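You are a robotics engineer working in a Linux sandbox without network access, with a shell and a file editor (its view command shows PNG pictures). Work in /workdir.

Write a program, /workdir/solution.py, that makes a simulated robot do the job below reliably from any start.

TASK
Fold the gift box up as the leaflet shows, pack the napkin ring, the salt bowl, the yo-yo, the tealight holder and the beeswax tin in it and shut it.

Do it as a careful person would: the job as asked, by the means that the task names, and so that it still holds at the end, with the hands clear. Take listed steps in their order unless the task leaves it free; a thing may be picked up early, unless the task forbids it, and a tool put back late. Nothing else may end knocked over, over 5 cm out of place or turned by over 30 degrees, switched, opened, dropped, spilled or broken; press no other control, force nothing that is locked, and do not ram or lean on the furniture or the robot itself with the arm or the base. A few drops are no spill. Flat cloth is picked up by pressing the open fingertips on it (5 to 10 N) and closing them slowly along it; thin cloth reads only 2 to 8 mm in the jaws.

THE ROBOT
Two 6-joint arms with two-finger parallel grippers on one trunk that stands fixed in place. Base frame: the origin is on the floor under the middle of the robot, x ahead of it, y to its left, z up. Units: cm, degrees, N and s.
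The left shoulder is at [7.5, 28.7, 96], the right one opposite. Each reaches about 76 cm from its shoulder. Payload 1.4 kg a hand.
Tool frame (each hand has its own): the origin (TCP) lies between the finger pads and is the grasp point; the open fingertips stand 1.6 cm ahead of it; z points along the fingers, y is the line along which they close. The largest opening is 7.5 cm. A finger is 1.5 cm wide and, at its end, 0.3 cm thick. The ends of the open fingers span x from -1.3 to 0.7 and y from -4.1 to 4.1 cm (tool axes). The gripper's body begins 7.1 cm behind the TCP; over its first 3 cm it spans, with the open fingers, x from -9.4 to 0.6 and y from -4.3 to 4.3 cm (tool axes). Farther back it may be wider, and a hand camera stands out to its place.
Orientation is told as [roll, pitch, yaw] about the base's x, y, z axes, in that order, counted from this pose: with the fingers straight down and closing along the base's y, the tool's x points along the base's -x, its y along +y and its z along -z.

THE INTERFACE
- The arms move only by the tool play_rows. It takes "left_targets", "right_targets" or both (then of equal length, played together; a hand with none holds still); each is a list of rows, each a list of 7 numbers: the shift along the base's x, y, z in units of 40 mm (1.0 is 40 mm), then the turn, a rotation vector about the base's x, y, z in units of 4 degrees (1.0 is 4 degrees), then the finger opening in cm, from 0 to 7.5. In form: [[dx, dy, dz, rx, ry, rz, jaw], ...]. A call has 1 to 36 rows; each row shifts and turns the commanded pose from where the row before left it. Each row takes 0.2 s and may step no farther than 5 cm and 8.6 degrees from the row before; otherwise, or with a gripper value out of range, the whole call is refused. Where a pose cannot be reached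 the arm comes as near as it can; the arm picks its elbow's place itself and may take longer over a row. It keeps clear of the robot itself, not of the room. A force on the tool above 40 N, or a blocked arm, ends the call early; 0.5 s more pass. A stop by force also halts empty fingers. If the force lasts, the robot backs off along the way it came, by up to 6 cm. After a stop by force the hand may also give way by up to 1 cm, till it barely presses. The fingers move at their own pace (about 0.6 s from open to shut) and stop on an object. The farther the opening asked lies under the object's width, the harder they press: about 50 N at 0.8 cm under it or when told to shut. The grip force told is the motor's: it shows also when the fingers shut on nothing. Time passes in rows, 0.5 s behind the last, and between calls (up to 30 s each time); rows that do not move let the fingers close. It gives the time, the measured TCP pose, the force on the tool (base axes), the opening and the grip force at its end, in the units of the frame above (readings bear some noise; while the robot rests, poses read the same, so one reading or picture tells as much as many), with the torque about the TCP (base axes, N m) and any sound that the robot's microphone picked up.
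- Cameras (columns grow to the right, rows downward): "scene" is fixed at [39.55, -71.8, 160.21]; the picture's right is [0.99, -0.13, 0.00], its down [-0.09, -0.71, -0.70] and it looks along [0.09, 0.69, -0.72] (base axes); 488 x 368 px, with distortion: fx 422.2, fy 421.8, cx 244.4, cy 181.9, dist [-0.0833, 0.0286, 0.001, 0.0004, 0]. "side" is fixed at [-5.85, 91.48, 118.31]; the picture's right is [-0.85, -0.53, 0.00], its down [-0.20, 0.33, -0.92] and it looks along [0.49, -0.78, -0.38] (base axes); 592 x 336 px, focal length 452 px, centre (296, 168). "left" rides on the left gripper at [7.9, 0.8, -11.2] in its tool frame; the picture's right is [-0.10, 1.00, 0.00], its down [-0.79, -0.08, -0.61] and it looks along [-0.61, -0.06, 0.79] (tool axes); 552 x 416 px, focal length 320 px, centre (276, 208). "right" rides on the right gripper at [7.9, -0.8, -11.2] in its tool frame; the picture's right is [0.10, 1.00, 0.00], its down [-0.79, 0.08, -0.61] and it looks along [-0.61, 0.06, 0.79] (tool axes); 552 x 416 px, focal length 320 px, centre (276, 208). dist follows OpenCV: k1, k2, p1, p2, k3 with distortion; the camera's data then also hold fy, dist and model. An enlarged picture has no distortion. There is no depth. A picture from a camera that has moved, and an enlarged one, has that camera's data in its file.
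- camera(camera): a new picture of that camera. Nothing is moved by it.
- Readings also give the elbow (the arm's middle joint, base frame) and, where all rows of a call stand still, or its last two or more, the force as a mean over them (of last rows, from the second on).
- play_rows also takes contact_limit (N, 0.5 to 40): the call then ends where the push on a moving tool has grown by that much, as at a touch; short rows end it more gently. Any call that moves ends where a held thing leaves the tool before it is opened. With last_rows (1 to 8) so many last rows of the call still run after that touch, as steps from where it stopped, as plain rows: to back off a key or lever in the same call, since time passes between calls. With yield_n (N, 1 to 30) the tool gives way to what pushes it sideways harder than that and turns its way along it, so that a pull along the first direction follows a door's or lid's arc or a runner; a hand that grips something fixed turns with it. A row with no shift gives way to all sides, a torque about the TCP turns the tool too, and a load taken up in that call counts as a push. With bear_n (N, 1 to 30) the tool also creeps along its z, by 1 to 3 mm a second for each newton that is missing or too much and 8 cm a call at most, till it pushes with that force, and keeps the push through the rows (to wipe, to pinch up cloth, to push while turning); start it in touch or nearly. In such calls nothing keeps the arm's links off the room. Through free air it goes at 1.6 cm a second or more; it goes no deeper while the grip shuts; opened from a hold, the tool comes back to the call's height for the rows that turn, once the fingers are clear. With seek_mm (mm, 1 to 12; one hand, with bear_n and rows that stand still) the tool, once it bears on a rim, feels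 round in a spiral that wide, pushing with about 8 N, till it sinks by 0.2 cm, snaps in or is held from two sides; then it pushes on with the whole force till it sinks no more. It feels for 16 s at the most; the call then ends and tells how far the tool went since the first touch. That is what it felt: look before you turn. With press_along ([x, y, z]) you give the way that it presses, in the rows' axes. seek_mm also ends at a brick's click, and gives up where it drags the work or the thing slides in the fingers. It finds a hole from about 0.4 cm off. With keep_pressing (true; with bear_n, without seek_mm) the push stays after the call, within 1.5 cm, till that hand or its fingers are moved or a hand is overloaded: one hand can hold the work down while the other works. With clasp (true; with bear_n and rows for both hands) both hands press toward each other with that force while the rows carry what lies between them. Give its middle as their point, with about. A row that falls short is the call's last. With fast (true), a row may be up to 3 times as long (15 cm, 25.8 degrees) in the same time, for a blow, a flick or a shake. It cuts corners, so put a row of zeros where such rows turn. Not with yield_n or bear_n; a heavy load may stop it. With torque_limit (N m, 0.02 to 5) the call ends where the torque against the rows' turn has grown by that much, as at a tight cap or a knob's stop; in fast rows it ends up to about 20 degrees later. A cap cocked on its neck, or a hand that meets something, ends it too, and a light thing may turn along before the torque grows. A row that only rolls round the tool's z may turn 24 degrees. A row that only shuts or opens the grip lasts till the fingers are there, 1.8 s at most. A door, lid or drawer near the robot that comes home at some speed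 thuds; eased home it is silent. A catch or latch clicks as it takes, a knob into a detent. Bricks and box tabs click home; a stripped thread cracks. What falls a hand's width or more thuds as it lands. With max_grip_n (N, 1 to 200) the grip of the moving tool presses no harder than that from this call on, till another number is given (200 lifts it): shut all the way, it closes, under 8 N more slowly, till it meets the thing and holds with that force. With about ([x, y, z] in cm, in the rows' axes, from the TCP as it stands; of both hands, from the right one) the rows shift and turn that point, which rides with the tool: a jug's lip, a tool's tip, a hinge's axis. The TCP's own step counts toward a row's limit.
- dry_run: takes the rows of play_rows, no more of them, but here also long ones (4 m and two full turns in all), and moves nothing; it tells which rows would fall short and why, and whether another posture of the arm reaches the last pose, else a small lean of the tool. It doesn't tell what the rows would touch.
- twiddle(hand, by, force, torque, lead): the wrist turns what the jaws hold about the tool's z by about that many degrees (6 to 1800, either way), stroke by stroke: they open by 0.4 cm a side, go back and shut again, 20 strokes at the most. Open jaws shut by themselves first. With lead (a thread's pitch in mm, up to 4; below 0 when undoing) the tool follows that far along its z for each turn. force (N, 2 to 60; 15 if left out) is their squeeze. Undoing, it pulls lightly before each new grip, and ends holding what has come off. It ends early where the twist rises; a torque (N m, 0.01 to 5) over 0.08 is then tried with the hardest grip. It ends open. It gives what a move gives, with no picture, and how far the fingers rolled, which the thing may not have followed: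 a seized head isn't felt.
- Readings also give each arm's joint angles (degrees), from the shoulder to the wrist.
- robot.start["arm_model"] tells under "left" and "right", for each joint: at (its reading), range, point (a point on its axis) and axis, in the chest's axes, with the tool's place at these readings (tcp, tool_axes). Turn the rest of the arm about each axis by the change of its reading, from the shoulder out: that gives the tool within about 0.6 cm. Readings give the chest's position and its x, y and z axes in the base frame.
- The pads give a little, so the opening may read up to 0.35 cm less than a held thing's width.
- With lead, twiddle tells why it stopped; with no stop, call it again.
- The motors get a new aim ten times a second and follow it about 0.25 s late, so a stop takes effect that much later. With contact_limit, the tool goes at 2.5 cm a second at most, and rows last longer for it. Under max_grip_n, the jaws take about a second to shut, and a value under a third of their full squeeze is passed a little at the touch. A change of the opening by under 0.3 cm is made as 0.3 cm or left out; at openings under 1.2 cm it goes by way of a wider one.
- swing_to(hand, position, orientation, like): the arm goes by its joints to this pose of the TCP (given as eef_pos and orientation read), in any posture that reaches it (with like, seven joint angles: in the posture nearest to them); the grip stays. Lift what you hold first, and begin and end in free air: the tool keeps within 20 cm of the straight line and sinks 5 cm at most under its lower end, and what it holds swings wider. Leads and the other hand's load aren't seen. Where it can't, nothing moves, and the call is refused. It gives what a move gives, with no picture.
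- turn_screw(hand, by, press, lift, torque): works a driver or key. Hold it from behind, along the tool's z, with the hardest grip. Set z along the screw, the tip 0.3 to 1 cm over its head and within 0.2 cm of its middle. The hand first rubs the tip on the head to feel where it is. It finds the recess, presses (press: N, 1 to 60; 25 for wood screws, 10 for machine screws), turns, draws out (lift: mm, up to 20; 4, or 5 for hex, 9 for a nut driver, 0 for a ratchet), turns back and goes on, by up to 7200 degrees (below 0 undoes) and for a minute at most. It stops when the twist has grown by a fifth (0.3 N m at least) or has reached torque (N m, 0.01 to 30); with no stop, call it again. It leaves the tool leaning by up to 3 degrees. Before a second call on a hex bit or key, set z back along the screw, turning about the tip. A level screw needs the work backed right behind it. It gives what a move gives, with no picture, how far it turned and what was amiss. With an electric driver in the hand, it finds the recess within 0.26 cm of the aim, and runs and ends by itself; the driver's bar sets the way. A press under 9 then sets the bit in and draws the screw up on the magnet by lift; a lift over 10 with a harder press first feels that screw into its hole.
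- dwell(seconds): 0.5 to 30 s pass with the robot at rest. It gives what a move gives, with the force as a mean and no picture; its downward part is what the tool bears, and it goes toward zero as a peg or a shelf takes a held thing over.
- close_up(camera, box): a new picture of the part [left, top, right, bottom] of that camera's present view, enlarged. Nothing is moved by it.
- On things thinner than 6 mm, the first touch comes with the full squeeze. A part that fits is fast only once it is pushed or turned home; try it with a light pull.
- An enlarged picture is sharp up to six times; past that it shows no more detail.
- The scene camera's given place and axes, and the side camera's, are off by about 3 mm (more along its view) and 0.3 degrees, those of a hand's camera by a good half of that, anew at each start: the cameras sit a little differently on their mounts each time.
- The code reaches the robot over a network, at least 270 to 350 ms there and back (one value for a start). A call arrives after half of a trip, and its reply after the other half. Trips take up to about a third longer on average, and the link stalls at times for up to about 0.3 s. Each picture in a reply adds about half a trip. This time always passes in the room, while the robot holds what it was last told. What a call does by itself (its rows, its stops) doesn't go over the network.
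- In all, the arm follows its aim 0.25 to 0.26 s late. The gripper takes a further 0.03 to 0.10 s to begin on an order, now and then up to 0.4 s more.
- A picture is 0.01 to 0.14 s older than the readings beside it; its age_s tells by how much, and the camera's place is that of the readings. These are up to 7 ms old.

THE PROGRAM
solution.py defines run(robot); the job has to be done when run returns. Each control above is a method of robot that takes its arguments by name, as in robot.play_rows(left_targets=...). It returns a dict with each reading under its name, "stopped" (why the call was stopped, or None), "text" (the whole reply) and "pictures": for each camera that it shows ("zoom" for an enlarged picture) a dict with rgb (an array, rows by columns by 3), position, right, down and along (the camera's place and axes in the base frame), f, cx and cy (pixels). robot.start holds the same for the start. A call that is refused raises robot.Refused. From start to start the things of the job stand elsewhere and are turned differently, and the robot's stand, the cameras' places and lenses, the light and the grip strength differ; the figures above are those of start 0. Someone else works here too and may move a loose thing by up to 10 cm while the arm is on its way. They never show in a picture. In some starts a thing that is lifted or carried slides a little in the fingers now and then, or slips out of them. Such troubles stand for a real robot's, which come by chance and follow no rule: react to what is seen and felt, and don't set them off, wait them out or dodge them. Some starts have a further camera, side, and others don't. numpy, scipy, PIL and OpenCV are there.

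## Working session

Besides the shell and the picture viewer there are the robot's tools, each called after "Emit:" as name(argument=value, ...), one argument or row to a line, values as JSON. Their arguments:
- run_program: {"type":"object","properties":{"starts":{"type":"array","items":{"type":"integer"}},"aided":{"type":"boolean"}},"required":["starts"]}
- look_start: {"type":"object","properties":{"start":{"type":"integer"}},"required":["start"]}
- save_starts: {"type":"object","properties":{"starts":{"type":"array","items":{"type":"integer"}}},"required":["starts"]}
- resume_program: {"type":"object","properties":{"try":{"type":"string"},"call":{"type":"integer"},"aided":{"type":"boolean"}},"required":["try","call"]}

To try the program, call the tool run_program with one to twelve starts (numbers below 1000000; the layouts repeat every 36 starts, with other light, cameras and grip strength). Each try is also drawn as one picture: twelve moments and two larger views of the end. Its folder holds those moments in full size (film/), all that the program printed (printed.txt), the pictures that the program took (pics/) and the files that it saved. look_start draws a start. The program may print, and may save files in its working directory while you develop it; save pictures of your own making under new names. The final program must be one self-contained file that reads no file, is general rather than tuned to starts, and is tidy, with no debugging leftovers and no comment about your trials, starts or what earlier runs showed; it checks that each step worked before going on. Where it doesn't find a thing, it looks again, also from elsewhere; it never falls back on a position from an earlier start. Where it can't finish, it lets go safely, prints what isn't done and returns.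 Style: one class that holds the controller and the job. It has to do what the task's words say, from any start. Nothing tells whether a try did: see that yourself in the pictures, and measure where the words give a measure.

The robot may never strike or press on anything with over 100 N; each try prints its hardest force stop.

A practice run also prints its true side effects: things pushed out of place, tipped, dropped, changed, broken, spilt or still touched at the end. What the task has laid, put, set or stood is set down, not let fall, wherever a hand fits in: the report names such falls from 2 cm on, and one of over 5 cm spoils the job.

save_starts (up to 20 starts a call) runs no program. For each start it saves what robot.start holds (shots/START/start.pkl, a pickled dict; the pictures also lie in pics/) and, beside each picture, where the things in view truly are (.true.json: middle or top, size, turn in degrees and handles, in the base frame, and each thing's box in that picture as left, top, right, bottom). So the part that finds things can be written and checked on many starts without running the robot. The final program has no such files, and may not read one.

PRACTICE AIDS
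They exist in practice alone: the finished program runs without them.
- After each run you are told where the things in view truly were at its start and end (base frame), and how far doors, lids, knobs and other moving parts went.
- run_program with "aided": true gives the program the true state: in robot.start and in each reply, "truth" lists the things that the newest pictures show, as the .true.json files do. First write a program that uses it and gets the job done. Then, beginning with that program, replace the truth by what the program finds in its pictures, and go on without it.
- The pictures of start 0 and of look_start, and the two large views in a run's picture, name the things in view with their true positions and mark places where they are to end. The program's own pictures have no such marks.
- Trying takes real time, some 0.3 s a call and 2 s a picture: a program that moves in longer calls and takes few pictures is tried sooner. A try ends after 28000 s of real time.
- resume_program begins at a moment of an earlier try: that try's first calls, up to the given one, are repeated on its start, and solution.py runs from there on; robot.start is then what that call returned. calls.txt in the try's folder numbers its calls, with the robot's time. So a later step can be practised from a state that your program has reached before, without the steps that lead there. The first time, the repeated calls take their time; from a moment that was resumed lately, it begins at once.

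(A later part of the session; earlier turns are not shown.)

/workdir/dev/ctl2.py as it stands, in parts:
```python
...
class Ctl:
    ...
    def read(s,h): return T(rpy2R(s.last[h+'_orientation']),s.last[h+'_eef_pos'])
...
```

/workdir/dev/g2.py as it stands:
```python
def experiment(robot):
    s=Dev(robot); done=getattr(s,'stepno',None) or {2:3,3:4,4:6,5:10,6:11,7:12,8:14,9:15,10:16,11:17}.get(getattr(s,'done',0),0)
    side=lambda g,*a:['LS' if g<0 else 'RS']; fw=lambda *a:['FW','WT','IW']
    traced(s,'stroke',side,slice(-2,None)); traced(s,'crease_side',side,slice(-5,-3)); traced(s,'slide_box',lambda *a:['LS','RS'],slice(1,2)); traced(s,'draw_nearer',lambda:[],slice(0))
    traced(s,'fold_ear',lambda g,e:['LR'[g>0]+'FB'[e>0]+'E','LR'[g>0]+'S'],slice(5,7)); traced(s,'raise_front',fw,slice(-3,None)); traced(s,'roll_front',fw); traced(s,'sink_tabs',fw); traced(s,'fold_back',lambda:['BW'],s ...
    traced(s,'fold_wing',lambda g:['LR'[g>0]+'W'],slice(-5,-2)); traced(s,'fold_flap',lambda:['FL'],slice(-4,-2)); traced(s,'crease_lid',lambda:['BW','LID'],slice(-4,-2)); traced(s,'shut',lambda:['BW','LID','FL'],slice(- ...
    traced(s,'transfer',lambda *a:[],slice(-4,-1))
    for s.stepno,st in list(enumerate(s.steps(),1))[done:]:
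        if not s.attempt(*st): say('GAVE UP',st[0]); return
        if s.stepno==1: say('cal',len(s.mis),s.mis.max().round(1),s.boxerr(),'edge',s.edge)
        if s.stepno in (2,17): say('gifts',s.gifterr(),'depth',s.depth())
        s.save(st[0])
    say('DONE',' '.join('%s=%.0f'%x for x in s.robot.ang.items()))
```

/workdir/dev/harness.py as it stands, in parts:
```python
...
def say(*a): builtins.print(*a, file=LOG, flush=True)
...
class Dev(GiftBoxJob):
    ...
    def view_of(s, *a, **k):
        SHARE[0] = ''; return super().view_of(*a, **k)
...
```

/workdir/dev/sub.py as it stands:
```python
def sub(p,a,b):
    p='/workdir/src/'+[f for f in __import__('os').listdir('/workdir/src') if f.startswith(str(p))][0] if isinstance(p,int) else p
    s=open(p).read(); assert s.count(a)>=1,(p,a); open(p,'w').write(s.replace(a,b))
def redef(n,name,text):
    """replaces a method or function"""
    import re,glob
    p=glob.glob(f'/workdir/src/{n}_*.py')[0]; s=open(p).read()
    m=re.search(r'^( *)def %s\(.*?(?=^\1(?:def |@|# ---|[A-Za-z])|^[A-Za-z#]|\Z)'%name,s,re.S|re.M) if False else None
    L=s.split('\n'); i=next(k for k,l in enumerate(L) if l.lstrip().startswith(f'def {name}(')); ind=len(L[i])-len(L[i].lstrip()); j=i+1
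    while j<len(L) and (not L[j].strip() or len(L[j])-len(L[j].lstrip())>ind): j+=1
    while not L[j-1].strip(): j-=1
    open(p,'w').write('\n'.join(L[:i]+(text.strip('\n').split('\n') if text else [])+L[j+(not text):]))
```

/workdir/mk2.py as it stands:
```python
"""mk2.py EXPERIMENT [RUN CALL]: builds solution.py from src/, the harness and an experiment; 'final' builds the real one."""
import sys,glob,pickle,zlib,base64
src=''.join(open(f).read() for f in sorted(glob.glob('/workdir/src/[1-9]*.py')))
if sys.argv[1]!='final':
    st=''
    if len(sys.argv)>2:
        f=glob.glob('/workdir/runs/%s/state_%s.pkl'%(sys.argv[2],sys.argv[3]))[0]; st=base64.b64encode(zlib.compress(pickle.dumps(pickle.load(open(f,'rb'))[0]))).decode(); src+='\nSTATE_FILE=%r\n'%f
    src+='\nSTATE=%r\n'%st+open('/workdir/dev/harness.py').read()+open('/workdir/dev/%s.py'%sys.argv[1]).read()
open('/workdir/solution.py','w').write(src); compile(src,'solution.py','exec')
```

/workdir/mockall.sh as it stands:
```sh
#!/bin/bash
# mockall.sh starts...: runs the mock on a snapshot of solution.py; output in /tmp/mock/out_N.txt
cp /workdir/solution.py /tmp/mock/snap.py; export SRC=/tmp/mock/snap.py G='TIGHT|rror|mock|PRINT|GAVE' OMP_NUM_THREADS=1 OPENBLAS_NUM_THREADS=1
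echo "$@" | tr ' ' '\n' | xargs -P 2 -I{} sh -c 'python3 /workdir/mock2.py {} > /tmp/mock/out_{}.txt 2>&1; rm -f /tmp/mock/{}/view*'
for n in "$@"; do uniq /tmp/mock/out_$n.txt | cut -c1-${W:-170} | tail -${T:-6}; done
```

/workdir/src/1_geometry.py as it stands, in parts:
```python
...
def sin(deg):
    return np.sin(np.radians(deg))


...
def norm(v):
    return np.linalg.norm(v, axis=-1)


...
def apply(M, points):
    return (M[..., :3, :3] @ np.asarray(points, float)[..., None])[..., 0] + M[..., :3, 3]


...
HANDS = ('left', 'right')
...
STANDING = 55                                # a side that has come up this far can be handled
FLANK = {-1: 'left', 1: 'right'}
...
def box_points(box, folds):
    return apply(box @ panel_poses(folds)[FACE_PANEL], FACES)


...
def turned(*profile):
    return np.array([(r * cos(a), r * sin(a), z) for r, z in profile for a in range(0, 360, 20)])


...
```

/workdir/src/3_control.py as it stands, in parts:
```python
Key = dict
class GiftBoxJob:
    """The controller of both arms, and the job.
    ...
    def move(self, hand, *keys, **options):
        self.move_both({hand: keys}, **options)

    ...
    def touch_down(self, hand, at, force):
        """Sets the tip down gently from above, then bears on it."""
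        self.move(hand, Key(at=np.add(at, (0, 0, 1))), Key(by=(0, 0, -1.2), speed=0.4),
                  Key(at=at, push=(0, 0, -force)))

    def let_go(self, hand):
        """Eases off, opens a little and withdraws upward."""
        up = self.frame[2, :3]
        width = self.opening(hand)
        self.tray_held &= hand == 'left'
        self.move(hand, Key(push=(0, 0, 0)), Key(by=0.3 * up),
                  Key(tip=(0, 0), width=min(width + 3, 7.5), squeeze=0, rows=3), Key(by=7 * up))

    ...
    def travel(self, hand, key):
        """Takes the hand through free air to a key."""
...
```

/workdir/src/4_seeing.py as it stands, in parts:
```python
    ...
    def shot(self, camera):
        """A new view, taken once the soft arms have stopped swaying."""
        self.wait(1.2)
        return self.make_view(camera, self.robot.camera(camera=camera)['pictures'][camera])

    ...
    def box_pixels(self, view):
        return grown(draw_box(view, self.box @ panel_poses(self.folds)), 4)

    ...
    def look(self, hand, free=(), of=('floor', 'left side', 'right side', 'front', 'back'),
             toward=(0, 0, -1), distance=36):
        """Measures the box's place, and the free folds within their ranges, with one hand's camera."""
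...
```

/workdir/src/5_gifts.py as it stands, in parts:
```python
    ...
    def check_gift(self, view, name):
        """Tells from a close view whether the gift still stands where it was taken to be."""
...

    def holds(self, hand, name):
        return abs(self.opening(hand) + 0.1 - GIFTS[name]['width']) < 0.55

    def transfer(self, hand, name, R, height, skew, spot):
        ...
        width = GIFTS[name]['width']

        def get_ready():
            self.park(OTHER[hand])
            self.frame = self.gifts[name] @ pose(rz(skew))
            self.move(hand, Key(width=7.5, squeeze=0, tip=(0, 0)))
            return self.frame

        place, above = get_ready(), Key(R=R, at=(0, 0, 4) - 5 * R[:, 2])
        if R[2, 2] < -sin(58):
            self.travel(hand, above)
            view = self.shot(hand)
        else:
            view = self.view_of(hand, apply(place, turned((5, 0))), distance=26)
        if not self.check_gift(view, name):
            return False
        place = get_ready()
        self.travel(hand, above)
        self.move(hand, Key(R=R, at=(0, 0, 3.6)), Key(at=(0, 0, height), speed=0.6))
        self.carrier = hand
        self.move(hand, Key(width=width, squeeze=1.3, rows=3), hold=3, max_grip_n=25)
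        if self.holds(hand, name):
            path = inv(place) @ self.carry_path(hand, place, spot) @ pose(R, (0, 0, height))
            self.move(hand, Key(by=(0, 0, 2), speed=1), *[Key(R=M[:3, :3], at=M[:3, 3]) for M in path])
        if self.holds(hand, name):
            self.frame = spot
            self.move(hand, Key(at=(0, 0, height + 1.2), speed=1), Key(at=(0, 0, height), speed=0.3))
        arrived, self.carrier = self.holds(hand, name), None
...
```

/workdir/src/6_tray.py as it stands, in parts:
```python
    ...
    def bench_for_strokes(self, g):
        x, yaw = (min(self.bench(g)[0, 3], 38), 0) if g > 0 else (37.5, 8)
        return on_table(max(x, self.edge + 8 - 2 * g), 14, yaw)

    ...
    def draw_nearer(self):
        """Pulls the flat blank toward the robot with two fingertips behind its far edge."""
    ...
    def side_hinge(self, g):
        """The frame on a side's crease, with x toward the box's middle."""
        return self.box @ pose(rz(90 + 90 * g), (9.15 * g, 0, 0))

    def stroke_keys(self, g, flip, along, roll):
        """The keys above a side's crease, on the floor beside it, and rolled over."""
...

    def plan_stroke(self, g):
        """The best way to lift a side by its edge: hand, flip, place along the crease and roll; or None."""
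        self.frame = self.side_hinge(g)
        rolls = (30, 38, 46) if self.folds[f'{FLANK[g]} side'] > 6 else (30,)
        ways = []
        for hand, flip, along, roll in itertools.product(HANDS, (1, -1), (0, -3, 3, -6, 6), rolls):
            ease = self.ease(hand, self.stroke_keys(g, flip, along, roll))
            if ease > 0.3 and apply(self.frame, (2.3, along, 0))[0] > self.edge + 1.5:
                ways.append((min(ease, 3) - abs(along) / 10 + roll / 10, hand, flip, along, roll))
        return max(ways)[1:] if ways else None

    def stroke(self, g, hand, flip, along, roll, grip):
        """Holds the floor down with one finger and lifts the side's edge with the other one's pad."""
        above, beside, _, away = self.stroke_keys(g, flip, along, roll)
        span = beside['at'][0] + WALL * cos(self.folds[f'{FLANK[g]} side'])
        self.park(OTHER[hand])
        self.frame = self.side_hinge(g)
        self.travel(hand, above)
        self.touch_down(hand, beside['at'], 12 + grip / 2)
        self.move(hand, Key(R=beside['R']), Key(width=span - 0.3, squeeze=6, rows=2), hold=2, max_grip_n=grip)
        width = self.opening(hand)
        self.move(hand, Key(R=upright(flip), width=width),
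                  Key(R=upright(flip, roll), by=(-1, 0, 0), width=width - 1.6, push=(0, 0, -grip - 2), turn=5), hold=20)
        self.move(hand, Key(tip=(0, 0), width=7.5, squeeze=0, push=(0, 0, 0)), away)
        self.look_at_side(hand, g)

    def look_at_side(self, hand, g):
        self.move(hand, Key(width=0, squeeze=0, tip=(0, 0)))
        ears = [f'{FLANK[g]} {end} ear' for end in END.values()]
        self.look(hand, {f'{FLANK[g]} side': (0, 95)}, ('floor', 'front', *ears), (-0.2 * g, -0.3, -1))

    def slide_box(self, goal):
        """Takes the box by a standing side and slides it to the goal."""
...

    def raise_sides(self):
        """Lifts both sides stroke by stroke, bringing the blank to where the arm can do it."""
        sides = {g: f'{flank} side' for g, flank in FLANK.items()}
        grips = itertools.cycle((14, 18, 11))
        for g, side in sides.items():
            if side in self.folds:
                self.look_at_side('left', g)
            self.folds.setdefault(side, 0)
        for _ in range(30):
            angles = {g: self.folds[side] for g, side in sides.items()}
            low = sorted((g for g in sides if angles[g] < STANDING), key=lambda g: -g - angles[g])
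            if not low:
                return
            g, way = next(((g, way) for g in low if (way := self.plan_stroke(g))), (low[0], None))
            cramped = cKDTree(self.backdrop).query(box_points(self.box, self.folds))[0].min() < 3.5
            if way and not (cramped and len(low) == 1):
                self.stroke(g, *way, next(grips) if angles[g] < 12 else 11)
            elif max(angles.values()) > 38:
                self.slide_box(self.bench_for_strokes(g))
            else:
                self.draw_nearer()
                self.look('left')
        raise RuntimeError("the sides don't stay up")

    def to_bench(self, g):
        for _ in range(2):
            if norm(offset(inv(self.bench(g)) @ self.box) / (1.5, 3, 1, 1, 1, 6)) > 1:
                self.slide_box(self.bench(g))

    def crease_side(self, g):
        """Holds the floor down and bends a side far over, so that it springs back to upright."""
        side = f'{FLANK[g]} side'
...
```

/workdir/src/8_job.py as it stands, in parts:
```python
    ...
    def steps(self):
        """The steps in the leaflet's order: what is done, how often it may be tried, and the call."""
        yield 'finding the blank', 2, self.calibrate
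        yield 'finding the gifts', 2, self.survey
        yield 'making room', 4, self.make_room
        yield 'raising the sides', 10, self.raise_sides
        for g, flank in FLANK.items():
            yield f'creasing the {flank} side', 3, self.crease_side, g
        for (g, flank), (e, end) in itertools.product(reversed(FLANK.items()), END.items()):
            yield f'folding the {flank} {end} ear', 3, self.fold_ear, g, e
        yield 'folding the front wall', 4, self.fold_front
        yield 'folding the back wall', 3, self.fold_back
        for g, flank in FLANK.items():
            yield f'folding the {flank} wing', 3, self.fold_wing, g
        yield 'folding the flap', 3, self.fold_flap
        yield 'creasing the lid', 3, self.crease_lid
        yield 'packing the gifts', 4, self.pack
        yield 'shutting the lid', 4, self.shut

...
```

```bash
cd /workdir; cat > /tmp/e.py <<'E'
exec(open('/workdir/dev/sub.py').read())
redef(6,'plan_stroke','''
    def plan_stroke(self, g, vain):
        """The best way to lift a side by its edge: hand, flip, place along the crease and roll; or None.

        Ways like those that were tried in vain count for less.
        """
        self.frame = self.side_hinge(g)
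        rolls = (30, 38, 46) if self.folds[f'{FLANK[g]} side'] > 6 else (30,)
        ways = []
        for hand, flip, along, roll in itertools.product(HANDS, (1, -1), (0, -3, 3, -6, 6), rolls):
            ease = self.ease(hand, self.stroke_keys(g, flip, along, roll))
            if ease > 0.3 and apply(self.frame, (2.3, along, 0))[0] > self.edge + 1.5:
                doubt = sum(way[:k] == (hand, flip, along)[:k] for way in vain for k in (2, 3))
                ways.append((min(ease, 3) - abs(along) / 10 + roll / 10 - doubt / 5, hand, flip, along, roll))
        return max(ways)[1:] if ways else None
''')
sub(6,"self.touch_down(hand, beside['at'], 12 + grip / 2)","self.touch_down(hand, beside['at'], min(grip + 4, 21))")
sub(6,"""push=(0, 0, 0)), away)
        self.look_at_side(hand, g)
""","""push=(0, 0, 0)), away)
""")
redef(6,'raise_sides','''
    def raise_sides(self):
        """Lifts both sides stroke by stroke, bringing the blank to where the arm can do it."""
        sides = {g: f'{flank} side' for g, flank in FLANK.items()}
        grips, vain = itertools.cycle((14, 18, 11, 18)), []
        for g, side in sides.items():
            if side in self.folds:
                self.look_at_side('left', g)
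            self.folds.setdefault(side, 0)
        for _ in range(40):
            angles = {g: self.folds[side] for g, side in sides.items()}
            low = sorted((g for g in sides if angles[g] < STANDING), key=lambda g: -g - angles[g])
            if not low:
                return
            g, way = next(((g, way) for g in low if (way := self.plan_stroke(g, vain))), (low[0], None))
            cramped = cKDTree(self.backdrop).query(box_points(self.box, self.folds))[0].min() < 3.5
            if way and not (len(low) == 1 and (cramped or len(vain) > 5)):
                try:
                    self.stroke(g, *way, next(grips) if angles[g] < (25 if vain else 12) else 11)
                except RuntimeError:
                    self.let_go(way[0])
                self.look_at_side(way[0], g)
                vain = [] if self.folds[sides[g]] > angles[g] + 3.5 else vain + [way]
            elif max(angles.values()) > 38:
                self.slide_box(self.bench_for_strokes(g))
                vain = vain[-2:]
            else:
                self.draw_nearer()
                self.look('left')
        raise RuntimeError("the sides don't stay up")
''')
sub(8,"'raising the sides', 10","'raising the sides', 5")

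sub(5,'''    def holds(self''','''    def lies_below(self, hand, name):
        """Tells from a last look between the open jaws whether the gift is there to be taken."""
        view, xy = self.shot(hand), self.gifts[name][:2, 3]
        off = fit_gift(view, self.box_pixels(view), name, xy)[:2, 3] - xy
        return norm(off) < 2 and abs(off @ self.aim[hand]['pose'][:2, 1]) < 0.9

    def holds(self''')
sub(5,'''        place, above = get_ready(), Key(R=R, at=(0, 0, 4) - 5 * R[:, 2])
        if R[2, 2] < -sin(58):
            self.travel(hand, above)
            view = self.shot(hand)
        else:
            view = self.view_of(hand, apply(place, turned((5, 0))), distance=26)
        if not self.check_gift(view, name):
            return False
        place = get_ready()
        self.travel(hand, above)
        self.move(hand, Key(R=R, at=(0, 0, 3.6)), Key(at=(0, 0, height), speed=0.6))
''','''        above = Key(R=R, at=(0, 0, 4) - 5 * R[:, 2])
        for looked_twice in (False, True):
            place = get_ready()
            if R[2, 2] < -sin(58):
                self.travel(hand, above)
                view = self.shot(hand)
            else:
                view = self.view_of(hand, apply(place, turned((5, 0))), distance=26)
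            if not self.check_gift(view, name):
                return False
            place = get_ready()
            self.travel(hand, above)
            self.move(hand, Key(R=R, at=(0, 0, 3.8)))
            if looked_twice or self.lies_below(hand, name):
                break
            self.move(hand, above)
        self.move(hand, Key(at=(0, 0, height), speed=0.6))
''')
E
python3 /tmp/e.py
cat >> dev/harness.py <<'E'
_fit_gift = fit_gift
def fit_gift(view, ignored, name, near):
    r = _fit_gift(view, ignored, name, near); LAST[0] = r[:2, 3] - near; return r
LAST = [0]
_below = GiftBoxJob.lies_below
def lies_below(s, hand, name):
    ok = _below(s, hand, name); R = s.aim[hand]['pose']
    say(' below', s.robot.n, name[:4], ok, 'dip%.0f' % np.degrees(np.arcsin(-R[2, 2])), 'off%.1f lat%.1f' % (norm(LAST[0]), LAST[0] @ R[:2, 1])); return ok
Dev.lies_below = lies_below
E
sed -i "s/traced(s,'stroke',side,slice(-2,None))/traced(s,'stroke',side,slice(-1,None))/" dev/g2.py
python3 mk2.py g2; T=4 timeout 560 ./mockall.sh 8 9
```

```text
TIGHT left joint 17.0 [ 32.  15. 158.  -5.  71. -53.] body/table/leaflet/arm [ 0.6 -1.4 23.4 12.2] ['hold_side', 'move', 'mb', 'move_both']
TIGHT left joint 21.0 [ 39.  18. 154.  -6.  73. -45.] body/table/leaflet/arm [ 0.7 -1.7 23.5 23.3] ['hold_side', 'move', 'mb', 'move_both']
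mock 8 calls 594 time 1697
mock 9 calls 572 time 1642
```

Emit:
run_program(
  starts=[0,6,8,9,5,7,14,15,16,17,18,19],
  aided=true,
)

```text
start 0: the program ran to its end; ended at 2113 s after 660 calls; force stops 2, the hardest at 40 N; side effects: none; picture: runs/115_start0/film.png
truly, at the start (base frame, cm): gift box middle [45.5, 22.0, 74.1], turned -27.0 degrees; napkin ring middle [45.6, -28.0, 75.2], turned -80.0 degrees; gift box inside top [45.6, 22.1, 74.3], turned -27.0 degrees; salt bowl middle [46.6, -5.3, 75.2], turned -37.0 degrees; yo-yo middle [57.9, -6.2, 75.2], turned -117.0 degrees; tealight holder middle [55.3, -19.6, 75.2], turned 21.0 degrees; beeswax tin middle [33.1, -21.8, 75.0], turned 81.0 degrees; gift box left front ear middle [29.7, 16.2, 74.1], turned to -0.0 degrees (shut 90.0, open 0.0); gift box inner wall middle [37.6, 6.2, 74.1], turned to 0.0 degrees (shut 90.0, open 0.0); gift box wall top middle [38.8, 8.6, 74.1], turned to -0.0 degrees (shut 90.0, open 0.0); gift box front wall middle [40.1, 11.1, 74.1], turned to -0.0 degrees (shut 90.0, open 0.0); gift box left side middle [35.2, 27.2, 74.1], turned to 0.0 degrees (shut 90.0, open 0.0); gift box right front ear middle [50.4, 5.8, 74.1], turned to -0.0 degrees (shut 90.0, open 0.0); gift box right side middle [55.9, 16.7, 74.1], turned to 0.0 degrees (shut 90.0, open 0.0); gift box left back ear middle [40.6, 38.0, 74.1], turned to 0.0 degrees (shut 90.0, open 0.0); gift box back wall middle [51.0, 32.8, 74.1], turned to -0.0 degrees (shut 90.0, open 0.0)
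truly, at the end (base frame, cm): gift box middle [39.6, -0.1, 74.1], turned 13.0 degrees; napkin ring middle [39.6, 0.3, 75.5], turned -38.0 degrees; gift box inside top [39.5, 0.1, 74.3], turned 13.0 degrees; salt bowl middle [36.1, -4.7, 75.5], turned -22.0 degrees; yo-yo middle [42.8, 5.5, 75.5], turned -103.0 degrees; tealight holder middle [33.8, 3.2, 75.5], turned 13.0 degrees; beeswax tin middle [44.8, -3.0, 75.3], turned 79.0 degrees; gift box left lid wing middle [31.3, -1.7, 77.1], turned to 98.3 degrees (shut 90.0, open 0.0); gift box left side middle [30.7, -2.2, 76.6], turned to 90.9 degrees (shut 90.0, open 0.0); gift box lid middle [39.4, 0.6, 79.0], turned to 92.8 degrees (shut 90.0, open 0.0); gift box left front ear middle [35.7, -10.6, 76.6], turned to 89.6 degrees (shut 90.0, open 0.0); gift box wall top middle [41.7, -9.2, 79.1], turned to 87.2 degrees (shut 90.0, open 0.0); gift box left back ear middle [31.2, 7.5, 76.6], turned to 90.1 degrees (shut 90.0, open 0.0); gift box lid flap middle [41.5, -8.4, 76.9], turned to 86.9 degrees (shut 90.0, open 0.0); gift box inner wall middle [41.6, -8.8, 76.7], turned to 92.0 degrees (shut 90.0, open 0.0); gift box front wall middle [41.8, -9.5, 76.6], turned to 89.4 degrees (shut 90.0, open 0.0)
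truly, parts that move: gift box left front ear turns from 90 (shut) to 0 (open) degrees: -0 at the start, -13.1 to 149 on the way, 89.6 at the end; gift box inner wall turns from 90 (shut) to 0 (open) degrees: 0 at the start, 0 to 109.9 on the way, 92 at the end; gift box wall top turns from 90 (shut) to 0 (open) degrees: -0 at the start, -0 to 98.3 on the way, 87.2 at the end; gift box front wall turns from 90 (shut) to 0 (open) degrees: -0 at the start, -0 to 90.6 on the way, 89.4 at the end; gift box left side turns from 90 (shut) to 0 (open) degrees: 0 at the start, 0 to 140.8 on the way, 90.9 at the end; gift box right front ear turns from 90 (shut) to 0 (open) degrees: -0 at the start, -6.7 to 158.1 on the way, 89.6 at the end; gift box right side turns from 90 (shut) to 0 (open) degrees: 0 at the start, 0 to 137.6 on the way, 89.6 at the end; gift box left back ear turns from 90 (shut) to 0 (open) degrees: 0 at the start, -13.1 to 163.3 on the way, 90.1 at the end

start 6: the program ran to its end; ended at 2004 s after 618 calls; force stops 2, the hardest at 40 N; side effects: none; picture: runs/115_start6/film.png
truly, at the start (base frame, cm): gift box middle [45.1, 9.5, 74.1], turned 14.0 degrees; napkin ring middle [31.3, -21.4, 75.2], turned 132.0 degrees; gift box inside top [45.1, 9.6, 74.3], turned 14.0 degrees; salt bowl middle [34.6, -34.3, 75.2], turned -37.0 degrees; yo-yo middle [59.8, -21.9, 75.2], turned 135.0 degrees; tealight holder middle [41.5, -22.6, 75.2], turned 113.0 degrees; beeswax tin middle [57.2, -35.6, 75.0], turned 5.0 degrees; gift box left side middle [33.9, 6.7, 74.1], turned to 0.0 degrees (shut 90.0, open 0.0); gift box left front ear middle [36.8, -5.2, 74.1], turned to -0.0 degrees (shut 90.0, open 0.0); gift box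 left back ear middle [31.0, 18.4, 74.1], turned to 0.0 degrees (shut 90.0, open 0.0); gift box front wall middle [48.1, -2.3, 74.1], turned to -0.0 degrees (shut 90.0, open 0.0); gift box wall top middle [48.7, -5.0, 74.1], turned to -0.0 degrees (shut 90.0, open 0.0); gift box inner wall middle [49.4, -7.7, 74.1], turned to 0.0 degrees (shut 90.0, open 0.0); gift box back wall middle [42.2, 21.2, 74.1], turned to -0.0 degrees (shut 90.0, open 0.0); gift box left lid wing middle [29.0, 30.2, 74.1], turned to 0.0 degrees (shut 90.0, open 0.0); gift box right side middle [56.4, 12.3, 74.1], turned to 0.0 degrees (shut 90.0, open 0.0)
truly, at the end (base frame, cm): gift box middle [40.1, -0.5, 74.1], turned 14.0 degrees; napkin ring middle [39.6, -0.6, 75.5], turned 173.0 degrees; gift box inside top [40.0, -0.3, 74.3], turned 14.0 degrees; salt bowl middle [36.4, -5.7, 75.5], turned 6.0 degrees; yo-yo middle [43.2, 4.5, 75.5], turned 165.0 degrees; tealight holder middle [34.2, 2.5, 75.5], turned 104.0 degrees; beeswax tin middle [44.9, -4.0, 75.3], turned 48.0 degrees; gift box left lid wing middle [31.7, -2.2, 77.2], turned to 94.6 degrees (shut 90.0, open 0.0); gift box left side middle [31.2, -2.7, 76.6], turned to 91.3 degrees (shut 90.0, open 0.0); gift box lid middle [39.9, 0.2, 79.1], turned to 92.3 degrees (shut 90.0, open 0.0); gift box wall top middle [42.3, -9.6, 79.1], turned to 88.6 degrees (shut 90.0, open 0.0); gift box left front ear middle [36.3, -11.1, 76.5], turned to 89.6 degrees (shut 90.0, open 0.0); gift box left back ear middle [31.7, 7.0, 76.5], turned to 89.5 degrees (shut 90.0, open 0.0); gift box lid flap middle [42.1, -8.8, 77.1], turned to 87.3 degrees (shut 90.0, open 0.0); gift box inner wall middle [42.2, -9.2, 76.7], turned to 90.6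 degrees (shut 90.0, open 0.0); gift box front wall middle [42.4, -9.9, 76.6], turned to 89.4 degrees (shut 90.0, open 0.0)
truly, parts that move: gift box left side turns from 90 (shut) to 0 (open) degrees: 0 at the start, 0 to 141.2 on the way, 91.3 at the end; gift box left front ear turns from 90 (shut) to 0 (open) degrees: -0 at the start, -13.9 to 148.5 on the way, 89.6 at the end; gift box left back ear turns from 90 (shut) to 0 (open) degrees: 0 at the start, -13.9 to 150.4 on the way, 89.5 at the end; gift box front wall turns from 90 (shut) to 0 (open) degrees: -0 at the start, -0 to 90.6 on the way, 89.4 at the end; gift box wall top turns from 90 (shut) to 0 (open) degrees: -0 at the start, -0 to 98.5 on the way, 88.6 at the end; gift box inner wall turns from 90 (shut) to 0 (open) degrees: 0 at the start, 0 to 109.4 on the way, 90.6 at the end; gift box back wall turns from 90 (shut) to 0 (open) degrees: -0 at the start, -0.3 to 90.8 on the way, 87.5 at the end; gift box left lid wing turns from 90 (shut) to 0 (open) degrees: 0 at the start, 0 to 159.4 on the way, 94.6 at the end

start 8: the program ran to its end; ended at 1942 s after 616 calls; force stops 0; side effects: none; picture: runs/115_start8/film.png
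truly, at the start (base frame, cm): gift box middle [32.2, 19.5, 74.1], turned -23.0 degrees; napkin ring middle [24.9, -5.5, 75.2], turned 85.0 degrees; gift box inside top [32.2, 19.7, 74.3], turned -23.0 degrees; salt bowl middle [46.3, -17.5, 75.2], turned 118.0 degrees; yo-yo middle [22.2, -25.1, 75.2], turned 98.0 degrees; tealight holder middle [30.7, -21.7, 75.2], turned 23.0 degrees; beeswax tin middle [40.8, -6.9, 75.0], turned 109.0 degrees; gift box front wall middle [27.4, 8.4, 74.1], turned to -0.0 degrees (shut 90.0, open 0.0); gift box wall top middle [26.3, 5.8, 74.1], turned to -0.0 degrees (shut 90.0, open 0.0); gift box right front ear middle [38.0, 3.7, 74.1], turned to -0.0 degrees (shut 90.0, open 0.0); gift box inner wall middle [25.2, 3.3, 74.1], turned to 0.0 degrees (shut 90.0, open 0.0); gift box right side middle [42.9, 15.0, 74.1], turned to 0.0 degrees (shut 90.0, open 0.0); gift box left front ear middle [16.7, 12.9, 74.1], turned to -0.0 degrees (shut 90.0, open 0.0); gift box left side middle [21.5, 24.1, 74.1], turned to 0.0 degrees (shut 90.0, open 0.0); gift box back wall middle [36.9, 30.7, 74.1], turned to -0.0 degrees (shut 90.0, open 0.0); gift box right back ear middle [47.6, 26.1, 74.1], turned to 0.0 degrees (shut 90.0, open 0.0)
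truly, at the end (base frame, cm): gift box middle [40.5, 0.5, 74.1], turned 14.0 degrees; napkin ring middle [40.2, 0.3, 75.5], turned 69.0 degrees; gift box inside top [40.5, 0.7, 74.3], turned 14.0 degrees; salt bowl middle [37.0, -4.9, 75.5], turned 147.0 degrees; yo-yo middle [43.7, 5.5, 75.5], turned 66.0 degrees; tealight holder middle [34.5, 3.5, 75.5], turned 103.0 degrees; beeswax tin middle [45.6, -2.6, 75.3], turned 107.0 degrees; gift box left lid wing middle [32.2, -1.1, 77.1], turned to 97.6 degrees (shut 90.0, open 0.0); gift box left side middle [31.6, -1.6, 76.6], turned to 90.7 degrees (shut 90.0, open 0.0); gift box lid middle [40.3, 1.2, 79.0], turned to 92.6 degrees (shut 90.0, open 0.0); gift box wall top middle [42.7, -8.5, 79.1], turned to 86.6 degrees (shut 90.0, open 0.0); gift box left back ear middle [32.1, 8.1, 76.6], turned to 89.5 degrees (shut 90.0, open 0.0); gift box lid flap middle [42.5, -7.7, 77.0], turned to 87.1 degrees (shut 90.0, open 0.0); gift box inner wall middle [42.6, -8.2, 76.7], turned to 92.6 degrees (shut 90.0, open 0.0); gift box front wall middle [42.8, -8.9, 76.6], turned to 89.4 degrees (shut 90.0, open 0.0); gift box back wall middle [38.2, 10.0, 76.6], turned to 87.5 degrees (shut 90.0, open 0.0)
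truly, parts that move: gift box front wall turns from 90 (shut) to 0 (open) degrees: -0 at the start, -0 to 90.8 on the way, 89.4 at the end; gift box wall top turns from 90 (shut) to 0 (open) degrees: -0 at the start, -0 to 98.4 on the way, 86.6 at the end; gift box right front ear turns from 90 (shut) to 0 (open) degrees: -0 at the start, -7.1 to 154.3 on the way, 89.6 at the end; gift box inner wall turns from 90 (shut) to 0 (open) degrees: 0 at the start, 0 to 109.7 on the way, 92.6 at the end; gift box right side turns from 90 (shut) to 0 (open) degrees: 0 at the start, 0 to 137.9 on the way, 89.6 at the end; gift box left front ear turns from 90 (shut) to 0 (open) degrees: -0 at the start, -16.2 to 151.5 on the way, 89.6 at the end; gift box left side turns from 90 (shut) to 0 (open) degrees: 0 at the start, 0 to 142 on the way, 90.7 at the end; gift box back wall turns from 90 (shut) to 0 (open) degrees: -0 at the start, -0.3 to 90.8 on the way, 87.5 at the end

start 9: the program ran to its end; ended at 930 s after 320 calls; force stops 1, the hardest at 40 N; side effects: none; picture: runs/115_start9/film.png
truly, at the start (base frame, cm): gift box middle [45.7, 17.9, 74.1], turned -1.0 degrees; napkin ring middle [33.2, -23.1, 75.2], turned -70.0 degrees; gift box inside top [45.7, 18.0, 74.3], turned -1.0 degrees; salt bowl middle [62.1, -20.8, 75.2], turned -47.0 degrees; yo-yo middle [37.2, -13.1, 75.2], turned 24.0 degrees; tealight holder middle [41.7, -26.9, 75.2], turned -87.0 degrees; beeswax tin middle [52.0, -17.2, 75.0], turned -64.0 degrees; gift box left front ear middle [33.9, 5.8, 74.1], turned to -0.0 degrees (shut 90.0, open 0.0); gift box left side middle [34.1, 18.0, 74.1], turned to 0.0 degrees (shut 90.0, open 0.0); gift box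 front wall middle [45.5, 5.7, 74.1], turned to -0.0 degrees (shut 90.0, open 0.0); gift box wall top middle [45.5, 3.0, 74.1], turned to -0.0 degrees (shut 90.0, open 0.0); gift box inner wall middle [45.4, 0.2, 74.1], turned to 0.0 degrees (shut 90.0, open 0.0); gift box left back ear middle [34.3, 30.1, 74.1], turned to 0.0 degrees (shut 90.0, open 0.0); gift box right front ear middle [57.1, 5.5, 74.1], turned to -0.0 degrees (shut 90.0, open 0.0); gift box back wall middle [45.9, 30.0, 74.1], turned to -0.0 degrees (shut 90.0, open 0.0); gift box right side middle [57.3, 17.7, 74.1], turned to 0.0 degrees (shut 90.0, open 0.0)
truly, at the end (base frame, cm): gift box middle [39.2, 7.4, 74.2], turned 1.0 degrees; napkin ring middle [56.4, -9.6, 75.2], turned -71.0 degrees; gift box inside top [39.2, 7.6, 74.3], turned 1.0 degrees; salt bowl middle [62.1, -20.8, 75.2], turned -47.0 degrees; yo-yo middle [53.6, -25.3, 75.2], turned -10.0 degrees; tealight holder middle [44.8, -21.3, 75.2], turned -74.0 degrees; beeswax tin middle [52.0, -17.2, 75.0], turned -64.0 degrees; gift box left side middle [29.8, 7.2, 76.6], turned to 83.3 degrees (shut 90.0, open 0.0); gift box left back ear middle [29.5, 19.3, 76.6], turned to -1.1 degrees (shut 90.0, open 0.0); gift box left front ear middle [30.0, -5.0, 76.6], turned to -1.2 degrees (shut 90.0, open 0.0); gift box back wall middle [39.0, 19.6, 74.1], turned to -0.0 degrees (shut 90.0, open 0.0); gift box right side middle [48.8, 7.7, 76.6], turned to 80.8 degrees (shut 90.0, open 0.0); gift box right front ear middle [46.1, -1.8, 77.0], turned to 89.5 degrees (shut 90.0, open 0.0); gift box front wall middle [39.5, -4.7, 74.2], turned to 0.0 degrees (shut 90.0, open 0.0); gift box wall top middle [39.6, -7.5, 74.2], turned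 to 0.0 degrees (shut 90.0, open 0.0); gift box right back ear middle [48.6, 19.7, 76.6], turned to -1.2 degrees (shut 90.0, open 0.0)
truly, parts that move: gift box left front ear turns from 90 (shut) to 0 (open) degrees: -0 at the start, -14.9 to -0 on the way, -1.2 at the end; gift box left side turns from 90 (shut) to 0 (open) degrees: 0 at the start, 0 to 141.7 on the way, 83.3 at the end; gift box front wall turns from 90 (shut) to 0 (open) degrees: -0 at the start, -0 to 0.2 on the way, 0 at the end; gift box wall top turns from 90 (shut) to 0 (open) degrees: -0 at the start, -0 to -0 on the way, 0 at the end; gift box inner wall turns from 90 (shut) to 0 (open) degrees: 0 at the start, 0 to 0 on the way, 0 at the end; gift box left back ear turns from 90 (shut) to 0 (open) degrees: 0 at the start, -14.9 to 0 on the way, -1.1 at the end; gift box right front ear turns from 90 (shut) to 0 (open) degrees: -0 at the start, -3.1 to 152.6 on the way, 89.5 at the end; gift box back wall turns from 90 (shut) to 0 (open) degrees: -0 at the start, -0 to 0.1 on the way, -0 at the end

start 5: the program ran to its end; ended at 1943 s after 597 calls; force stops 1, the hardest at 40 N; side effects: none; picture: runs/115_start5/film.png
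truly, at the start (base frame, cm): gift box middle [33.9, 17.3, 74.1], turned -4.0 degrees; napkin ring middle [33.8, -26.3, 75.2], turned 17.0 degrees; gift box inside top [33.9, 17.5, 74.3], turned -4.0 degrees; salt bowl middle [39.1, -16.7, 75.2], turned -177.0 degrees; yo-yo middle [44.6, -25.4, 75.2], turned 47.0 degrees; tealight holder middle [32.1, -35.1, 75.2], turned 168.0 degrees; beeswax tin middle [51.4, -9.4, 75.0], turned 116.0 degrees; gift box left front ear middle [21.6, 5.8, 74.1], turned to -0.0 degrees (shut 90.0, open 0.0); gift box front wall middle [33.2, 5.2, 74.1], turned to -0.0 degrees (shut 90.0, open 0.0); gift box wall top middle [33.0, 2.4, 74.1], turned to -0.0 degrees (shut 90.0, open 0.0); gift box inner wall middle [32.8, -0.3, 74.1], turned to 0.0 degrees (shut 90.0, open 0.0); gift box left side middle [22.3, 18.0, 74.1], turned to 0.0 degrees (shut 90.0, open 0.0); gift box right front ear middle [44.7, 4.3, 74.1], turned to -0.0 degrees (shut 90.0, open 0.0); gift box right side middle [45.5, 16.6, 74.1], turned to 0.0 degrees (shut 90.0, open 0.0); gift box left back ear middle [23.1, 30.0, 74.1], turned to 0.0 degrees (shut 90.0, open 0.0); gift box back wall middle [34.6, 29.4, 74.1], turned to -0.0 degrees (shut 90.0, open 0.0)
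truly, at the end (base frame, cm): gift box middle [40.4, 0.3, 74.1], turned 13.0 degrees; napkin ring middle [40.4, 0.4, 75.5], turned 60.0 degrees; gift box inside top [40.3, 0.5, 74.3], turned 13.0 degrees; salt bowl middle [37.1, -4.8, 75.5], turned -148.0 degrees; yo-yo middle [43.8, 5.7, 75.5], turned 75.0 degrees; tealight holder middle [34.7, 3.6, 75.5], turned -167.0 degrees; beeswax tin middle [45.8, -2.9, 75.3], turned 129.0 degrees; gift box left lid wing middle [32.0, -1.2, 77.1], turned to 96.8 degrees (shut 90.0, open 0.0); gift box left side middle [31.5, -1.8, 76.6], turned to 90.3 degrees (shut 90.0, open 0.0); gift box lid middle [40.2, 1.0, 79.0], turned to 92.6 degrees (shut 90.0, open 0.0); gift box left front ear middle [36.4, -10.2, 76.6], turned to 89.6 degrees (shut 90.0, open 0.0); gift box wall top middle [42.5, -8.8, 79.1], turned to 86.4 degrees (shut 90.0, open 0.0); gift box left back ear middle [32.0, 7.9, 76.6], turned to 90.0 degrees (shut 90.0, open 0.0); gift box lid flap middle [42.3, -8.0, 77.0], turned to 87.1 degrees (shut 90.0, open 0.0); gift box inner wall middle [42.4, -8.4, 76.7], turned to 92.7 degrees (shut 90.0, open 0.0); gift box front wall middle [42.5, -9.1, 76.6], turned to 89.4 degrees (shut 90.0, open 0.0)
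truly, parts that move: gift box left front ear turns from 90 (shut) to 0 (open) degrees: -0 at the start, -15.2 to 150.1 on the way, 89.6 at the end; gift box front wall turns from 90 (shut) to 0 (open) degrees: -0 at the start, -0 to 90.6 on the way, 89.4 at the end; gift box wall top turns from 90 (shut) to 0 (open) degrees: -0 at the start, -0 to 98.4 on the way, 86.4 at the end; gift box inner wall turns from 90 (shut) to 0 (open) degrees: 0 at the start, 0 to 110.3 on the way, 92.7 at the end; gift box left side turns from 90 (shut) to 0 (open) degrees: 0 at the start, 0 to 141.8 on the way, 90.3 at the end; gift box right front ear turns from 90 (shut) to 0 (open) degrees: -0 at the start, -4.8 to 156.1 on the way, 89.6 at the end; gift box right side turns from 90 (shut) to 0 (open) degrees: 0 at the start, 0 to 137.6 on the way, 89.6 at the end; gift box left back ear turns from 90 (shut) to 0 (open) degrees: 0 at the start, -15.1 to 153.7 on the way, 90 at the end

start 7: the program ran to its end; ended at 1816 s after 573 calls; force stops 1, the hardest at 40 N; side effects: none; picture: runs/115_start7/film.png
truly, at the start (base frame, cm): gift box middle [42.7, 7.7, 74.1], turned 23.0 degrees; napkin ring middle [27.1, -15.5, 75.2], turned 51.0 degrees; gift box inside top [42.7, 7.9, 74.3], turned 23.0 degrees; salt bowl middle [35.4, -21.7, 75.2], turned -157.0 degrees; yo-yo middle [56.1, -23.1, 75.2], turned 11.0 degrees; tealight holder middle [25.9, -23.5, 75.2], turned -94.0 degrees; beeswax tin middle [42.2, -41.3, 75.0], turned 75.0 degrees; gift box left side middle [32.1, 3.1, 74.1], turned to 0.0 degrees (shut 90.0, open 0.0); gift box left front ear middle [37.0, -8.1, 74.1], turned to -0.0 degrees (shut 90.0, open 0.0); gift box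 left back ear middle [27.3, 14.2, 74.1], turned to 0.0 degrees (shut 90.0, open 0.0); gift box front wall middle [47.6, -3.4, 74.1], turned to -0.0 degrees (shut 90.0, open 0.0); gift box back wall middle [37.9, 18.8, 74.1], turned to -0.0 degrees (shut 90.0, open 0.0); gift box wall top middle [48.7, -6.0, 74.1], turned to -0.0 degrees (shut 90.0, open 0.0); gift box inner wall middle [49.8, -8.5, 74.1], turned to 0.0 degrees (shut 90.0, open 0.0); gift box left lid wing middle [23.5, 25.6, 74.1], turned to 0.0 degrees (shut 90.0, open 0.0); gift box right side middle [53.4, 12.3, 74.1], turned to 0.0 degrees (shut 90.0, open 0.0)
truly, at the end (base frame, cm): gift box middle [40.5, -0.3, 74.1], turned 14.0 degrees; napkin ring middle [40.3, -0.3, 75.5], turned 64.0 degrees; gift box inside top [40.4, -0.1, 74.3], turned 14.0 degrees; salt bowl middle [37.0, -5.3, 75.5], turned -143.0 degrees; yo-yo middle [43.7, 5.1, 75.5], turned 40.0 degrees; tealight holder middle [34.8, 2.7, 75.5], turned -166.0 degrees; beeswax tin middle [45.5, -3.1, 75.3], turned 135.0 degrees; gift box left lid wing middle [32.2, -2.0, 77.2], turned to 96.5 degrees (shut 90.0, open 0.0); gift box left side middle [31.6, -2.5, 76.6], turned to 90.6 degrees (shut 90.0, open 0.0); gift box lid middle [40.3, 0.4, 79.1], turned to 92.3 degrees (shut 90.0, open 0.0); gift box left front ear middle [36.8, -10.9, 76.6], turned to 89.6 degrees (shut 90.0, open 0.0); gift box wall top middle [42.8, -9.4, 79.1], turned to 86.6 degrees (shut 90.0, open 0.0); gift box left back ear middle [32.0, 7.2, 76.6], turned to 89.5 degrees (shut 90.0, open 0.0); gift box lid flap middle [42.6, -8.6, 77.1], turned to 87.3 degrees (shut 90.0, open 0.0); gift box inner wall middle [42.7, -9.0, 76.7], turned to 92.6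 degrees (shut 90.0, open 0.0); gift box front wall middle [42.9, -9.7, 76.6], turned to 89.4 degrees (shut 90.0, open 0.0)
truly, parts that move: gift box left side turns from 90 (shut) to 0 (open) degrees: 0 at the start, 0 to 140.4 on the way, 90.6 at the end; gift box left front ear turns from 90 (shut) to 0 (open) degrees: -0 at the start, -12.1 to 152.4 on the way, 89.6 at the end; gift box left back ear turns from 90 (shut) to 0 (open) degrees: 0 at the start, -12.1 to 150.9 on the way, 89.5 at the end; gift box front wall turns from 90 (shut) to 0 (open) degrees: -0 at the start, -0 to 90.7 on the way, 89.4 at the end; gift box back wall turns from 90 (shut) to 0 (open) degrees: -0 at the start, -0.1 to 91.3 on the way, 87.4 at the end; gift box wall top turns from 90 (shut) to 0 (open) degrees: -0 at the start, -0 to 98.1 on the way, 86.6 at the end; gift box inner wall turns from 90 (shut) to 0 (open) degrees: 0 at the start, 0 to 110.4 on the way, 92.6 at the end; gift box left lid wing turns from 90 (shut) to 0 (open) degrees: 0 at the start, 0 to 162.7 on the way, 96.5 at the end

start 14: the program ran to its end; ended at 2030 s after 644 calls; force stops 1, the hardest at 40 N; side effects: none; picture: runs/115_start14/film.png
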